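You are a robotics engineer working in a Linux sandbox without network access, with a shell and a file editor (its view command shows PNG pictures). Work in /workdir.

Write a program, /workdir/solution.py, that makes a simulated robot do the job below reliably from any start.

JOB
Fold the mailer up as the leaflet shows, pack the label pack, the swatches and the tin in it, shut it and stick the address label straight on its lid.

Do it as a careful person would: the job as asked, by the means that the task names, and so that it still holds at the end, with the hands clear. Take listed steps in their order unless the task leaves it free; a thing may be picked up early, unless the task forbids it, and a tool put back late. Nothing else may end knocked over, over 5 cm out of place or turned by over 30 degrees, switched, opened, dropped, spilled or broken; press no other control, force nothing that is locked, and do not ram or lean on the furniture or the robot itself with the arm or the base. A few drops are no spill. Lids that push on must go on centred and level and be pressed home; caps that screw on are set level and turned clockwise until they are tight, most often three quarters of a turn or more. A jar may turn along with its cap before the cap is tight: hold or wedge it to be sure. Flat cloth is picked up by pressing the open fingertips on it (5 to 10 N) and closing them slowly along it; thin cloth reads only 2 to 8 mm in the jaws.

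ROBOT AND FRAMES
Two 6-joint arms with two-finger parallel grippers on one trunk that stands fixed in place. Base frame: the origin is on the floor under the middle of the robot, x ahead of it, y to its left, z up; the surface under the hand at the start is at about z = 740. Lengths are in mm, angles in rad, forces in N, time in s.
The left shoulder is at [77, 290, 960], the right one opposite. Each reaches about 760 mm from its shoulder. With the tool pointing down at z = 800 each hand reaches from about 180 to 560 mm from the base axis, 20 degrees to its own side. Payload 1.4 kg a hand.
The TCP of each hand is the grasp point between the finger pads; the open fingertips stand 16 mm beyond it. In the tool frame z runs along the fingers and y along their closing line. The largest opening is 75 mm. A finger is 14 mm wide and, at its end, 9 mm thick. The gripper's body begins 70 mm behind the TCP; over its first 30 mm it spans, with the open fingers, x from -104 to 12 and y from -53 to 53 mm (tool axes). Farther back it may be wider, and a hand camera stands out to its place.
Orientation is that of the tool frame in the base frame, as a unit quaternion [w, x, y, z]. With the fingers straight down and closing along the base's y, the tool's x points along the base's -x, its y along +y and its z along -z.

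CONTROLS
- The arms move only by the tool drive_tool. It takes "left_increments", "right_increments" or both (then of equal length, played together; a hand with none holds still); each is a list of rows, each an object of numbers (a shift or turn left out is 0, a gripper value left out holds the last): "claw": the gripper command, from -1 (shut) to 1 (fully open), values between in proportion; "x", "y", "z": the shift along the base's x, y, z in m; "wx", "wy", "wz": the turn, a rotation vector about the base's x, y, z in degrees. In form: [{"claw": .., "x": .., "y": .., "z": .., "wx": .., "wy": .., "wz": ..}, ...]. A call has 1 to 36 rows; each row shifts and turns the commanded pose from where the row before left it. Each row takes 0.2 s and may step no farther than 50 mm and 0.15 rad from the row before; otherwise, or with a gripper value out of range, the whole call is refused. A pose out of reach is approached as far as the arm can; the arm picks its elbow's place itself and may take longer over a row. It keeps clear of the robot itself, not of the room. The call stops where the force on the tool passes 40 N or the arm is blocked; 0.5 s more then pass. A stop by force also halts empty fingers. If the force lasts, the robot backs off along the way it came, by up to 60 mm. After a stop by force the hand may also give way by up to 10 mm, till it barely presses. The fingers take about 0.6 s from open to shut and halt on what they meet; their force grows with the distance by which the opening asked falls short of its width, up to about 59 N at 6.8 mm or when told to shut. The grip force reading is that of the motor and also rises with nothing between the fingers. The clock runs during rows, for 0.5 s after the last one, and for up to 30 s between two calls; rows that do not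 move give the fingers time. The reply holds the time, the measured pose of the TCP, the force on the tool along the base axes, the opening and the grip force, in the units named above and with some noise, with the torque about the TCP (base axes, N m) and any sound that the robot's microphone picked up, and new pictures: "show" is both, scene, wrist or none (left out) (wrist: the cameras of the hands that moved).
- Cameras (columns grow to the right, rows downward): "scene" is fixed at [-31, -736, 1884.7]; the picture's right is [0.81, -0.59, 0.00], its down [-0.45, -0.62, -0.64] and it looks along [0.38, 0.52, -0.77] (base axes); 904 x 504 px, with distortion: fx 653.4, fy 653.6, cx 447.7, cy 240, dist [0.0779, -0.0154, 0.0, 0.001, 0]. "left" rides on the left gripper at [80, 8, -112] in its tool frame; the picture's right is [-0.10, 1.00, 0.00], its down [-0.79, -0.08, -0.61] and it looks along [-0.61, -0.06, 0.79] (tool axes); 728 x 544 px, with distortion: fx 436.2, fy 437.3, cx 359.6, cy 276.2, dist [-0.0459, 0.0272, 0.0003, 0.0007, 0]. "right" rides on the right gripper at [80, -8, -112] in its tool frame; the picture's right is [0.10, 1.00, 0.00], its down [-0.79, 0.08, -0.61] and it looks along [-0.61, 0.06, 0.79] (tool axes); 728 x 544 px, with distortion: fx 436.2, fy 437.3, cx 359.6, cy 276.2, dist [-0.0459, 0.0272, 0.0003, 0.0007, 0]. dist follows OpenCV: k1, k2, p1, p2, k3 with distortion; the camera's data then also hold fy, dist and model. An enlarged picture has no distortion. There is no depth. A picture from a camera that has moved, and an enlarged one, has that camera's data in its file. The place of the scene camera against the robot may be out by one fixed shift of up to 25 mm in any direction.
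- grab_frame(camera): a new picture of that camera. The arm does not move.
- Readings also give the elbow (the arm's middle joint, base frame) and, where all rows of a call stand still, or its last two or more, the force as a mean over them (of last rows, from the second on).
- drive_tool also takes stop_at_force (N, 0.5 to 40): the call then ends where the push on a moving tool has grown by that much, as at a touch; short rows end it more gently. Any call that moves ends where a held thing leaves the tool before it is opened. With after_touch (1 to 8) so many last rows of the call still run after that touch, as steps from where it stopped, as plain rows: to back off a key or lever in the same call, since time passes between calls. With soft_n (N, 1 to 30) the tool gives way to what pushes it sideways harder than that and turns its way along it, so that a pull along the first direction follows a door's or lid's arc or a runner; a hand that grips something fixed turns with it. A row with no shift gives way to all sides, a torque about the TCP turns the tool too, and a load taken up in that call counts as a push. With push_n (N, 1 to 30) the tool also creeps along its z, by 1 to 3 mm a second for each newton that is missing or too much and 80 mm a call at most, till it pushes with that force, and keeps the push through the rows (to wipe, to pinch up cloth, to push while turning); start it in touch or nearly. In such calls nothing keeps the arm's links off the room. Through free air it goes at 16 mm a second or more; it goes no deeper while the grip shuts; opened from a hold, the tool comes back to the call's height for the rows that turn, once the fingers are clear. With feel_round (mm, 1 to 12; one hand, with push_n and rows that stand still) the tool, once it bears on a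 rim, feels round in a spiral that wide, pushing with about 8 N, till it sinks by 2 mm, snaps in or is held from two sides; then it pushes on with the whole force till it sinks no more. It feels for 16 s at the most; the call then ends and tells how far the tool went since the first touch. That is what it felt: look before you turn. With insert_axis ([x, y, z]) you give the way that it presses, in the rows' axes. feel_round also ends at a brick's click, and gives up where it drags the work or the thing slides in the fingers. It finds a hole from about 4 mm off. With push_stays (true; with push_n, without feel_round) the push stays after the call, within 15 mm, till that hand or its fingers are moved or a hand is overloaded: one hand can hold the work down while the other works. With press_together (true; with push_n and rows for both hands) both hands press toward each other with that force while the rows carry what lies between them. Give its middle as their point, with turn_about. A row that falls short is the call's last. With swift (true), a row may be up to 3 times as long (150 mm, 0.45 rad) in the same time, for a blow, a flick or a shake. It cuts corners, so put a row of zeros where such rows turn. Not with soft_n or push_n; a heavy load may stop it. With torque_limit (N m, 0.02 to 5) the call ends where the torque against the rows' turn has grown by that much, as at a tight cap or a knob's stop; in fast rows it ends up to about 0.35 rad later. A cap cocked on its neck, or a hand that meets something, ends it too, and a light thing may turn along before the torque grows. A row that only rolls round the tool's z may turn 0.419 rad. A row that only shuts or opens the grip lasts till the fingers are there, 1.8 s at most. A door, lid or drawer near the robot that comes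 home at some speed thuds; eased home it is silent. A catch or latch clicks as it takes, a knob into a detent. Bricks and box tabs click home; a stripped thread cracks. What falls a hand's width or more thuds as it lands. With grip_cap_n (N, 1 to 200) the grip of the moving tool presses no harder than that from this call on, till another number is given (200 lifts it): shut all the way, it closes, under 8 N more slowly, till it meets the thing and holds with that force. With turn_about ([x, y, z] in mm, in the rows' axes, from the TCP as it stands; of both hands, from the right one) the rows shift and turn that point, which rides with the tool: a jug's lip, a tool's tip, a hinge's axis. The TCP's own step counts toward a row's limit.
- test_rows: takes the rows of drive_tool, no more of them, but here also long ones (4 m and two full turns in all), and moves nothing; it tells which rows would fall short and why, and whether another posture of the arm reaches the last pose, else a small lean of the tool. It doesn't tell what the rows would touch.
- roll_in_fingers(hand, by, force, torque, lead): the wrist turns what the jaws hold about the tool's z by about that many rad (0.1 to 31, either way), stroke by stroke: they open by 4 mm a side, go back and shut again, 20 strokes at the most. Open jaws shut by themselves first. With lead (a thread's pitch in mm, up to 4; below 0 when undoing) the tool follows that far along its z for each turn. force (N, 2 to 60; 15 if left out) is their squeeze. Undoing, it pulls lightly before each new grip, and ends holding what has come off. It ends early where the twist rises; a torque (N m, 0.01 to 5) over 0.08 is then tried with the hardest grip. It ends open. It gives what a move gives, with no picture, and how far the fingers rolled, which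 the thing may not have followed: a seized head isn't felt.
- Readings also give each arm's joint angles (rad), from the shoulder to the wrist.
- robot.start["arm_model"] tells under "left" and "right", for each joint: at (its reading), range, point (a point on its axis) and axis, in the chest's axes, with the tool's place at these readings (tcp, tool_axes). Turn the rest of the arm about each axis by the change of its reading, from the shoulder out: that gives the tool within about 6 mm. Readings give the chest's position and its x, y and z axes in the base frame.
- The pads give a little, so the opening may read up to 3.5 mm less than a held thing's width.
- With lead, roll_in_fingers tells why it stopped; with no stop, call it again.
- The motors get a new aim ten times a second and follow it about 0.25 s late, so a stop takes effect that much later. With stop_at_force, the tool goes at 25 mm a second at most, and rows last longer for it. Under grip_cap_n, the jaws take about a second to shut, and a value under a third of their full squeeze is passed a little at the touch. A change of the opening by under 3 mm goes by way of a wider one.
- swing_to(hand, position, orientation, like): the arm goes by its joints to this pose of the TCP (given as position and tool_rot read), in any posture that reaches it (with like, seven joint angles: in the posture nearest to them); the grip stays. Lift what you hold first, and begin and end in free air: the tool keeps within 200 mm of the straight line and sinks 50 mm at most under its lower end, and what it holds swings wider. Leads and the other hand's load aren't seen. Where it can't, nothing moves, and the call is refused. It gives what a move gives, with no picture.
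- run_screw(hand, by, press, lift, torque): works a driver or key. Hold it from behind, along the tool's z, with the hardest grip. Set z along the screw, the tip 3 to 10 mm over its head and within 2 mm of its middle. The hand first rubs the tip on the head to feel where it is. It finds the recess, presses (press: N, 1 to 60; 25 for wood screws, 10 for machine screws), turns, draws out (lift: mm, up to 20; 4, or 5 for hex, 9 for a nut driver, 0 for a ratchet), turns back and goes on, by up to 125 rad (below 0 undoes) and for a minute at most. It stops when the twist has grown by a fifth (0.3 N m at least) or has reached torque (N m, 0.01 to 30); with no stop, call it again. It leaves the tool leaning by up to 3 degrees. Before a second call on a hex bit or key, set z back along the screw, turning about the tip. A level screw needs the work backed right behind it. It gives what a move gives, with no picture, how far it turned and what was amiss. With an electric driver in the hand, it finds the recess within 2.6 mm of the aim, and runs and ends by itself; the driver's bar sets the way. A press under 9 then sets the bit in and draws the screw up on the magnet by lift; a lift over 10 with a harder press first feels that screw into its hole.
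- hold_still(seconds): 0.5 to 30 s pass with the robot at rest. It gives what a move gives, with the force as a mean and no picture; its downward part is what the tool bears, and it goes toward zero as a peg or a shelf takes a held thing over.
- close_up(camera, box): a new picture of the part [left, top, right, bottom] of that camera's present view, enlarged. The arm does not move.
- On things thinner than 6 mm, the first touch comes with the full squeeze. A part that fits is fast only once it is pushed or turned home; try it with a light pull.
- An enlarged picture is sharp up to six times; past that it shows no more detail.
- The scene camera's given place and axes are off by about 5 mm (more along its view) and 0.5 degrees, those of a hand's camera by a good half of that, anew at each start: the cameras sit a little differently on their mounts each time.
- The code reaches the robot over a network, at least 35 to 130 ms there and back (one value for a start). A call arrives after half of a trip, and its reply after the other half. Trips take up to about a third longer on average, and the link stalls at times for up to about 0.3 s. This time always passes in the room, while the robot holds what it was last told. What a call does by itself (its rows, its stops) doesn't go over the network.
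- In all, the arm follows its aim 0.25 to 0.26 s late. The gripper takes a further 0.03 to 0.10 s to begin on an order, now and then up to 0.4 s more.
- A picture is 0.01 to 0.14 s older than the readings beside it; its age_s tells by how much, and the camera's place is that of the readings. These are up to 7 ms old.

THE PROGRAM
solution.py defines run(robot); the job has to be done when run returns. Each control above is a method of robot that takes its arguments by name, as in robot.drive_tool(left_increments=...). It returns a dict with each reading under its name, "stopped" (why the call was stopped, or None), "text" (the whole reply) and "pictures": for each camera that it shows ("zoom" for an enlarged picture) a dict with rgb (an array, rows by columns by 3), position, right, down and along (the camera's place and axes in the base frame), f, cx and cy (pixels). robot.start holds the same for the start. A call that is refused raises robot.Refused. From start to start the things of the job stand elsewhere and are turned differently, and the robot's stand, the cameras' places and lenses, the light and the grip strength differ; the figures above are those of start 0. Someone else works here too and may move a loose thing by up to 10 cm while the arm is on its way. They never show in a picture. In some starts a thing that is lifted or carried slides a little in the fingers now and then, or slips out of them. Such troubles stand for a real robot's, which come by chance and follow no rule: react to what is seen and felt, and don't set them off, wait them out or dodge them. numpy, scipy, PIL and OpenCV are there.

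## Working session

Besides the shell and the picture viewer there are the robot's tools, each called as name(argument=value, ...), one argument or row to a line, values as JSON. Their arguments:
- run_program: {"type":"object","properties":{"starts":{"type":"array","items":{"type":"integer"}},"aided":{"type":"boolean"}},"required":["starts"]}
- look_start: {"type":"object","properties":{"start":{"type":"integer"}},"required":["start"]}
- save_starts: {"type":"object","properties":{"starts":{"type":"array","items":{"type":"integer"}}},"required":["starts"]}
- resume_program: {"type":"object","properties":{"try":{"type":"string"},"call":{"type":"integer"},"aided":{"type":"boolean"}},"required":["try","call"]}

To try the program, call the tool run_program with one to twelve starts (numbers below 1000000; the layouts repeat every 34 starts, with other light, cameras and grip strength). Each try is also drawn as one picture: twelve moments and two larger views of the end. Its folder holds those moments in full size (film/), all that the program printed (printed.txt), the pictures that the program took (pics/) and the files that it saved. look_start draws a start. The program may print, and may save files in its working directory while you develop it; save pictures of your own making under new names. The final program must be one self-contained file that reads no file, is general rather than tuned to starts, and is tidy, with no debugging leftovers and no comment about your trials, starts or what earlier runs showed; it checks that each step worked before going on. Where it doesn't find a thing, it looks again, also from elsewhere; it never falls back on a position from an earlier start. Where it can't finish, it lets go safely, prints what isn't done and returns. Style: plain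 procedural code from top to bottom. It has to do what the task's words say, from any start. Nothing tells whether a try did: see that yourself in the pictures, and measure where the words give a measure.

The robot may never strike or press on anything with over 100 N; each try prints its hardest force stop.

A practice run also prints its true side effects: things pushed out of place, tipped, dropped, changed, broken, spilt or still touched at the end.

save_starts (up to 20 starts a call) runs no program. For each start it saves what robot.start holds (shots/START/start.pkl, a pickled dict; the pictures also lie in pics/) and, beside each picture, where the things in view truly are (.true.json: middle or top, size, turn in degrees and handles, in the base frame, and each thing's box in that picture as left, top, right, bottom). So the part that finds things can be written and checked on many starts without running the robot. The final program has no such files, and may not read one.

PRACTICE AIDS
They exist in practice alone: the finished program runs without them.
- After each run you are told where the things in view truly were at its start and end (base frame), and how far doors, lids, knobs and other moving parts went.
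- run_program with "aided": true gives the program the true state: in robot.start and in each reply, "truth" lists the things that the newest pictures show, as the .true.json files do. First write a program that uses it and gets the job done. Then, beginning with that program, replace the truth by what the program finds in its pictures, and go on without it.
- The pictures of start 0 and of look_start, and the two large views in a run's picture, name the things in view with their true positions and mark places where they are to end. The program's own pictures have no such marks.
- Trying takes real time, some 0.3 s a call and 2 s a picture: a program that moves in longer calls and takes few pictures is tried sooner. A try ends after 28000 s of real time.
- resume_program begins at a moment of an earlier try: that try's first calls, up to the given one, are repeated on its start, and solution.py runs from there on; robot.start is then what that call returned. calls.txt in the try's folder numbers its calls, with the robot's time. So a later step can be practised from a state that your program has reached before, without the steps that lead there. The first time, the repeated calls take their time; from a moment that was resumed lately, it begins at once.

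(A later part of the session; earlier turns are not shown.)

run_program(
  starts=[4,30,22,15],
  aided=true,
)

```text
start 4: the program ran to its end; ended at 1215 s after 752 calls; force stops 2, the hardest at 40 N; side effects: none; picture: runs/091_start4/film.png
truly, at the start (base frame, mm): mailer middle [426.0, 74.0, 741.0], turned 145.0 degrees; label pack middle [492.0, 424.0, 748.0], turned -172.0 degrees; mailer inside top [424.0, 71.0, 743.0], turned 145.0 degrees; swatches middle [351.0, 368.0, 748.0], turned -142.0 degrees; tin middle [315.0, -333.0, 748.0], turned -29.0 degrees; address label middle [476.0, -306.0, 815.0], turned -66.0 degrees; mailer right front ear middle [379.0, 217.0, 741.0], turned to -0.0 degrees (shut 90.0, open 0.0); mailer right wall top middle [291.0, 169.0, 741.0], turned to -0.0 degrees (shut 90.0, open 0.0); mailer right inner wall middle [263.0, 189.0, 741.0], turned to 0.0 degrees (shut 90.0, open 0.0); mailer right outer wall middle [320.0, 149.0, 741.0], turned to -0.0 degrees (shut 90.0, open 0.0); mailer right back ear middle [276.0, 71.0, 741.0], turned to 0.0 degrees (shut 90.0, open 0.0); mailer front wall middle [478.0, 148.0, 741.0], turned to 0.0 degrees (shut 90.0, open 0.0); label feeder middle [503.0, -294.0, 777.0], turned -66.0 degrees; mailer back wall middle [374.0, 0.0, 741.0], turned to -0.0 degrees (shut 90.0, open 0.0); mailer right lid wing middle [232.0, -10.0, 741.0], turned to 0.0 degrees (shut 90.0, open 0.0); mailer left front ear middle [577.0, 77.0, 741.0], turned to -0.0 degrees (shut 90.0, open 0.0)
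truly, at the end (base frame, mm): mailer middle [433.0, -12.0, 741.0], turned -80.0 degrees; address label middle [445.0, -29.0, 804.0], turned -80.0 degrees; label feeder middle [504.0, -294.0, 777.0], turned -66.0 degrees; mailer left wall top middle [416.0, 82.0, 805.0], turned to 81.2 degrees (shut 90.0, open 0.0); mailer right wall top middle [450.0, -106.0, 805.0], turned to 79.4 degrees (shut 90.0, open 0.0); mailer right front ear middle [418.0, -111.0, 772.0], turned to 89.5 degrees (shut 90.0, open 0.0); mailer left outer wall middle [416.0, 85.0, 773.0], turned to 89.6 degrees (shut 90.0, open 0.0); mailer right outer wall middle [450.0, -109.0, 773.0], turned to 89.7 degrees (shut 90.0, open 0.0); mailer right inner wall middle [449.0, -102.0, 775.0], turned to 100.7 degrees (shut 90.0, open 0.0); mailer left inner wall middle [417.0, 78.0, 775.0], turned to 98.1 degrees (shut 90.0, open 0.0); mailer right lid wing middle [458.0, -97.0, 778.0], turned to 88.1 degrees (shut 90.0, open 0.0); mailer left back ear middle [452.0, 88.0, 775.0], turned to 89.9 degrees (shut 90.0, open 0.0); mailer right back ear middle [486.0, -99.0, 775.0], turned to 89.8 degrees (shut 90.0, open 0.0); mailer front wall middle [375.0, -22.0, 773.0], turned to 89.8 degrees (shut 90.0, open 0.0); mailer tuck flap middle [382.0, -21.0, 772.0], turned to 79.8 degrees (shut 90.0, open 0.0); mailer lid middle [442.0, -10.0, 802.0], turned to 99.0 degrees (shut 90.0, open 0.0)
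truly, parts that move: mailer right front ear turns from 90 (shut) to 0 (open) degrees: -0 at the start, -66.6 to 170.1 on the way, 89.5 at the end; mailer right wall top turns from 90 (shut) to 0 (open) degrees: -0 at the start, -0.5 to 83.7 on the way, 79.4 at the end; mailer right inner wall turns from 90 (shut) to 0 (open) degrees: 0 at the start, 0 to 132.1 on the way, 100.7 at the end; mailer right outer wall turns from 90 (shut) to 0 (open) degrees: -0 at the start, -0.2 to 90.5 on the way, 89.7 at the end; mailer right back ear turns from 90 (shut) to 0 (open) degrees: 0 at the start, 0 to 172 on the way, 89.8 at the end; mailer front wall turns from 90 (shut) to 0 (open) degrees: 0 at the start, 0 to 157.7 on the way, 89.8 at the end; mailer back wall turns from 90 (shut) to 0 (open) degrees: -0 at the start, -0.1 to 92.3 on the way, 83.3 at the end; mailer right lid wing turns from 90 (shut) to 0 (open) degrees: 0 at the start, -1.7 to 91.4 on the way, 88.1 at the end

start 30: the program ran to its end; ended at 697 s after 329 calls; force stops 2, the hardest at 40 N; side effects: none; picture: runs/091_start30/film.png
truly, at the start (base frame, mm): mailer middle [466.0, -32.0, 741.0], turned 9.0 degrees; label pack middle [253.0, 518.0, 748.0], turned 10.0 degrees; mailer inside top [465.0, -28.0, 743.0], turned 9.0 degrees; swatches middle [242.0, 392.0, 748.0], turned -77.0 degrees; tin middle [322.0, -301.0, 748.0], turned 101.0 degrees; address label middle [476.0, -290.0, 815.0], turned -90.0 degrees; mailer left lid wing middle [330.0, 130.0, 741.0], turned to 0.0 degrees (shut 90.0, open 0.0); mailer tuck flap middle [427.0, 230.0, 741.0], turned to -0.0 degrees (shut 90.0, open 0.0); mailer lid middle [439.0, 146.0, 741.0], turned to -0.0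 degrees (shut 90.0, open 0.0); mailer left front ear middle [359.0, -138.0, 741.0], turned to -0.0 degrees (shut 90.0, open 0.0); mailer left wall top middle [303.0, -56.0, 741.0], turned to 0.0 degrees (shut 90.0, open 0.0); mailer left inner wall middle [269.0, -61.0, 741.0], turned to 0.0 degrees (shut 90.0, open 0.0); mailer left outer wall middle [337.0, -51.0, 741.0], turned to -0.0 degrees (shut 90.0, open 0.0); mailer left back ear middle [333.0, 38.0, 741.0], turned to 0.0 degrees (shut 90.0, open 0.0); mailer back wall middle [453.0, 58.0, 741.0], turned to -0.0 degrees (shut 90.0, open 0.0); mailer front wall middle [479.0, -121.0, 741.0], turned to 0.0 degrees (shut 90.0, open 0.0)
truly, at the end (base frame, mm): mailer middle [384.0, 98.0, 742.0], turned -99.0 degrees; label pack middle [332.0, 509.0, 748.0], turned 38.0 degrees; mailer inside top [388.0, 98.0, 743.0], turned -99.0 degrees; swatches middle [424.0, 423.0, 748.0], turned 19.0 degrees; tin middle [322.0, -301.0, 748.0], turned 101.0 degrees; address label middle [476.0, -290.0, 815.0], turned -90.0 degrees; mailer left front ear middle [328.0, 226.0, 771.0], turned to -31.7 degrees (shut 90.0, open 0.0); mailer left inner wall middle [414.0, 295.0, 742.0], turned to 0.0 degrees (shut 90.0, open 0.0); mailer left wall top middle [409.0, 262.0, 742.0], turned to 0.0 degrees (shut 90.0, open 0.0); mailer left outer wall middle [404.0, 227.0, 742.0], turned to 0.0 degrees (shut 90.0, open 0.0); label feeder middle [506.0, -290.0, 777.0], turned -90.0 degrees; mailer front wall middle [324.0, 108.0, 773.0], turned to 85.7 degrees (shut 90.0, open 0.0); mailer left back ear middle [490.0, 205.0, 742.0], turned to 0.3 degrees (shut 90.0, open 0.0); mailer right inner wall middle [355.0, -98.0, 742.0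], turned to 1.2 degrees (shut 90.0, open 0.0); mailer right wall top middle [360.0, -65.0, 742.0], turned to -0.3 degrees (shut 90.0, open 0.0); mailer back wall middle [474.0, 85.0, 742.0], turned to -0.0 degrees (shut 90.0, open 0.0)
truly, parts that move: mailer left lid wing turns from 90 (shut) to 0 (open) degrees: 0 at the start, 0 to 0.5 on the way, 0.4 at the end; mailer tuck flap turns from 90 (shut) to 0 (open) degrees: -0 at the start, -0 to 0.3 on the way, 0.3 at the end; mailer lid turns from 90 (shut) to 0 (open) degrees: -0 at the start, -0 to -0 on the way, -0 at the end; mailer left front ear turns from 90 (shut) to 0 (open) degrees: -0 at the start, -62.3 to 0.2 on the way, -31.7 at the end; mailer left wall top turns from 90 (shut) to 0 (open) degrees: 0 at the start, 0 to 0 on the way, 0 at the end; mailer left inner wall turns from 90 (shut) to 0 (open) degrees: 0 at the start, 0 to 0 on the way, 0 at the end; mailer left outer wall turns from 90 (shut) to 0 (open) degrees: -0 at the start, -0 to 0.2 on the way, 0 at the end; mailer left back ear turns from 90 (shut) to 0 (open) degrees: 0 at the start, 0 to 0.3 on the way, 0.3 at the end

start 22: the program ran to its end; ended at 1127 s after 704 calls; force stops 0; side effects: none; picture: runs/091_start22/film.png
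truly, at the start (base frame, mm): mailer middle [446.0, -28.0, 741.0], turned 153.0 degrees; label pack middle [492.0, 183.0, 748.0], turned -113.0 degrees; mailer inside top [445.0, -32.0, 743.0], turned 153.0 degrees; swatches middle [419.0, 288.0, 748.0], turned 114.0 degrees; tin middle [391.0, -359.0, 748.0], turned -179.0 degrees; address label middle [551.0, -434.0, 815.0], turned -93.0 degrees; mailer right lid wing middle [265.0, -137.0, 741.0], turned to 0.0 degrees (shut 90.0, open 0.0); mailer lid middle [364.0, -187.0, 741.0], turned to -0.0 degrees (shut 90.0, open 0.0); mailer tuck flap middle [324.0, -263.0, 741.0], turned to -0.0 degrees (shut 90.0, open 0.0); mailer right back ear middle [298.0, -51.0, 741.0], turned to 0.0 degrees (shut 90.0, open 0.0); mailer back wall middle [405.0, -109.0, 741.0], turned to -0.0 degrees (shut 90.0, open 0.0); mailer left lid wing middle [461.0, -239.0, 741.0], turned to 0.0 degrees (shut 90.0, open 0.0); mailer right outer wall middle [331.0, 32.0, 741.0], turned to -0.0 degrees (shut 90.0, open 0.0); mailer right wall top middle [300.0, 48.0, 741.0], turned to -0.0 degrees (shut 90.0, open 0.0); mailer left back ear middle [513.0, -163.0, 741.0], turned to 0.0 degrees (shut 90.0, open 0.0); mailer right inner wall middle [270.0, 64.0, 741.0], turned to -0.0 degrees (shut 90.0, open 0.0)
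truly, at the end (base frame, mm): mailer middle [415.0, -16.0, 741.0], turned -75.0 degrees; address label middle [420.0, -43.0, 804.0], turned -77.0 degrees; mailer right wall top middle [439.0, -108.0, 805.0], turned to 82.0 degrees (shut 90.0, open 0.0); mailer right front ear middle [407.0, -116.0, 772.0], turned to 89.5 degrees (shut 90.0, open 0.0); mailer left wall top middle [391.0, 76.0, 805.0], turned to 79.6 degrees (shut 90.0, open 0.0); mailer right outer wall middle [440.0, -111.0, 773.0], turned to 89.7 degrees (shut 90.0, open 0.0); mailer right inner wall middle [438.0, -105.0, 774.0], turned to 98.3 degrees (shut 90.0, open 0.0); mailer right lid wing middle [439.0, -100.0, 779.0], turned to 87.9 degrees (shut 90.0, open 0.0); mailer left outer wall middle [390.0, 79.0, 773.0], turned to 89.7 degrees (shut 90.0, open 0.0); mailer left inner wall middle [392.0, 73.0, 775.0], turned to 100.5 degrees (shut 90.0, open 0.0); mailer right back ear middle [470.0, -100.0, 772.0], turned to 89.5 degrees (shut 90.0, open 0.0); mailer front wall middle [357.0, -31.0, 773.0], turned to 88.9 degrees (shut 90.0, open 0.0); mailer tuck flap middle [362.0, -30.0, 772.0], turned to 90.0 degrees (shut 90.0, open 0.0); mailer lid middle [416.0, -16.0, 802.0], turned to 92.1 degrees (shut 90.0, open 0.0); label feeder middle [582.0, -436.0, 777.0], turned -93.0 degrees; mailer back wall middle [472.0, -1.0, 773.0], turned to 90.2 degrees (shut 90.0, open 0.0)
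truly, parts that move: mailer right lid wing turns from 90 (shut) to 0 (open) degrees: 0 at the start, -2.2 to 90.1 on the way, 87.9 at the end; mailer lid turns from 90 (shut) to 0 (open) degrees: -0 at the start, -9.6 to 97.4 on the way, 92.1 at the end; mailer tuck flap turns from 90 (shut) to 0 (open) degrees: -0 at the start, -0 to 158.2 on the way, 90 at the end; mailer right back ear turns from 90 (shut) to 0 (open) degrees: 0 at the start, 0 to 172 on the way, 89.5 at the end; mailer back wall turns from 90 (shut) to 0 (open) degrees: -0 at the start, -0.1 to 92.3 on the way, 90.2 at the end; mailer left lid wing turns from 90 (shut) to 0 (open) degrees: 0 at the start, -2.4 to 89.9 on the way, 88 at the end; mailer right outer wall turns from 90 (shut) to 0 (open) degrees: -0 at the start, -0.2 to 90.5 on the way, 89.7 at the end; mailer right wall top turns from 90 (shut) to 0 (open) degrees: -0 at the start, -1.2 to 88.6 on the way, 82 at the end

start 15: the program ran to its end; ended at 1157 s after 694 calls; force stops 1, the hardest at 40 N; side effects: none; picture: runs/091_start15/film.png
truly, at the start (base frame, mm): mailer middle [349.0, -44.0, 741.0], turned -92.0 degrees; label pack middle [494.0, 234.0, 748.0], turned -57.0 degrees; mailer inside top [353.0, -44.0, 743.0], turned -92.0 degrees; swatches middle [361.0, 282.0, 748.0], turned 52.0 degrees; tin middle [700.0, -181.0, 748.0], turned 118.0 degrees; address label middle [644.0, -356.0, 815.0], turned -96.0 degrees; mailer left outer wall middle [354.0, 86.0, 741.0], turned to -0.0 degrees (shut 90.0, open 0.0); mailer left wall top middle [355.0, 121.0, 741.0], turned to 0.0 degrees (shut 90.0, open 0.0); mailer left front ear middle [264.0, 81.0, 741.0], turned to -0.0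 degrees (shut 90.0, open 0.0); mailer left inner wall middle [356.0, 155.0, 741.0], turned to 0.0 degrees (shut 90.0, open 0.0); mailer left back ear middle [443.0, 74.0, 741.0], turned to 0.0 degrees (shut 90.0, open 0.0); mailer front wall middle [259.0, -40.0, 741.0], turned to -0.0 degrees (shut 90.0, open 0.0); mailer back wall middle [440.0, -47.0, 741.0], turned to -0.0 degrees (shut 90.0, open 0.0); mailer left lid wing middle [533.0, 60.0, 741.0], turned to 0.0 degrees (shut 90.0, open 0.0); mailer lid middle [529.0, -50.0, 741.0], turned to -0.0 degrees (shut 90.0, open 0.0); mailer right front ear middle [256.0, -162.0, 741.0], turned to -0.0 degrees (shut 90.0, open 0.0)
truly, at the end (base frame, mm): mailer middle [425.0, -13.0, 741.0], turned -72.0 degrees; address label middle [439.0, -34.0, 804.0], turned -73.0 degrees; mailer right wall top middle [454.0, -104.0, 805.0], turned to 79.9 degrees (shut 90.0, open 0.0); mailer right front ear middle [423.0, -114.0, 772.0], turned to 89.5 degrees (shut 90.0, open 0.0); mailer left wall top middle [397.0, 78.0, 805.0], turned to 79.0 degrees (shut 90.0, open 0.0); mailer right outer wall middle [455.0, -107.0, 773.0], turned to 89.6 degrees (shut 90.0, open 0.0); mailer right inner wall middle [453.0, -100.0, 775.0], turned to 99.4 degrees (shut 90.0, open 0.0); mailer left outer wall middle [396.0, 81.0, 773.0], turned to 89.6 degrees (shut 90.0, open 0.0); mailer right lid wing middle [460.0, -94.0, 778.0], turned to 89.0 degrees (shut 90.0, open 0.0); mailer left back ear middle [431.0, 88.0, 774.0], turned to 89.5 degrees (shut 90.0, open 0.0); mailer left inner wall middle [398.0, 74.0, 775.0], turned to 100.3 degrees (shut 90.0, open 0.0); mailer left lid wing middle [407.0, 73.0, 779.0], turned to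 89.0 degrees (shut 90.0, open 0.0); mailer right back ear middle [489.0, -93.0, 774.0], turned to 89.5 degrees (shut 90.0, open 0.0); mailer front wall middle [369.0, -31.0, 773.0], turned to 89.7 degrees (shut 90.0, open 0.0); mailer tuck flap middle [376.0, -29.0, 772.0], turned to 80.3 degrees (shut 90.0, open 0.0); mailer lid middle [433.0, -11.0, 802.0], turned to 98.5 degrees (shut 90.0, open 0.0)
truly, parts that move: mailer left outer wall turns from 90 (shut) to 0 (open) degrees: -0 at the start, -0.1 to 90.5 on the way, 89.6 at the end; mailer left wall top turns from 90 (shut) to 0 (open) degrees: 0 at the start, 0 to 81 on the way, 79 at the end; mailer left front ear turns from 90 (shut) to 0 (open) degrees: -0 at the start, -60.1 to 172 on the way, 89.5 at the end; mailer left inner wall turns from 90 (shut) to 0 (open) degrees: 0 at the start, -0.4 to 129.1 on the way, 100.3 at the end; mailer left back ear turns from 90 (shut) to 0 (open) degrees: 0 at the start, 0 to 172 on the way, 89.5 at the end; mailer front wall turns from 90 (shut) to 0 (open) degrees: -0 at the start, -0 to 157.2 on the way, 89.7 at the end; mailer back wall turns from 90 (shut) to 0 (open) degrees: -0 at the start, -0.2 to 92.3 on the way, 83.8 at the end; mailer left lid wing turns from 90 (shut) to 0 (open) degrees: 0 at the start, -4 to 89.7 on the way, 89 at the end
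```

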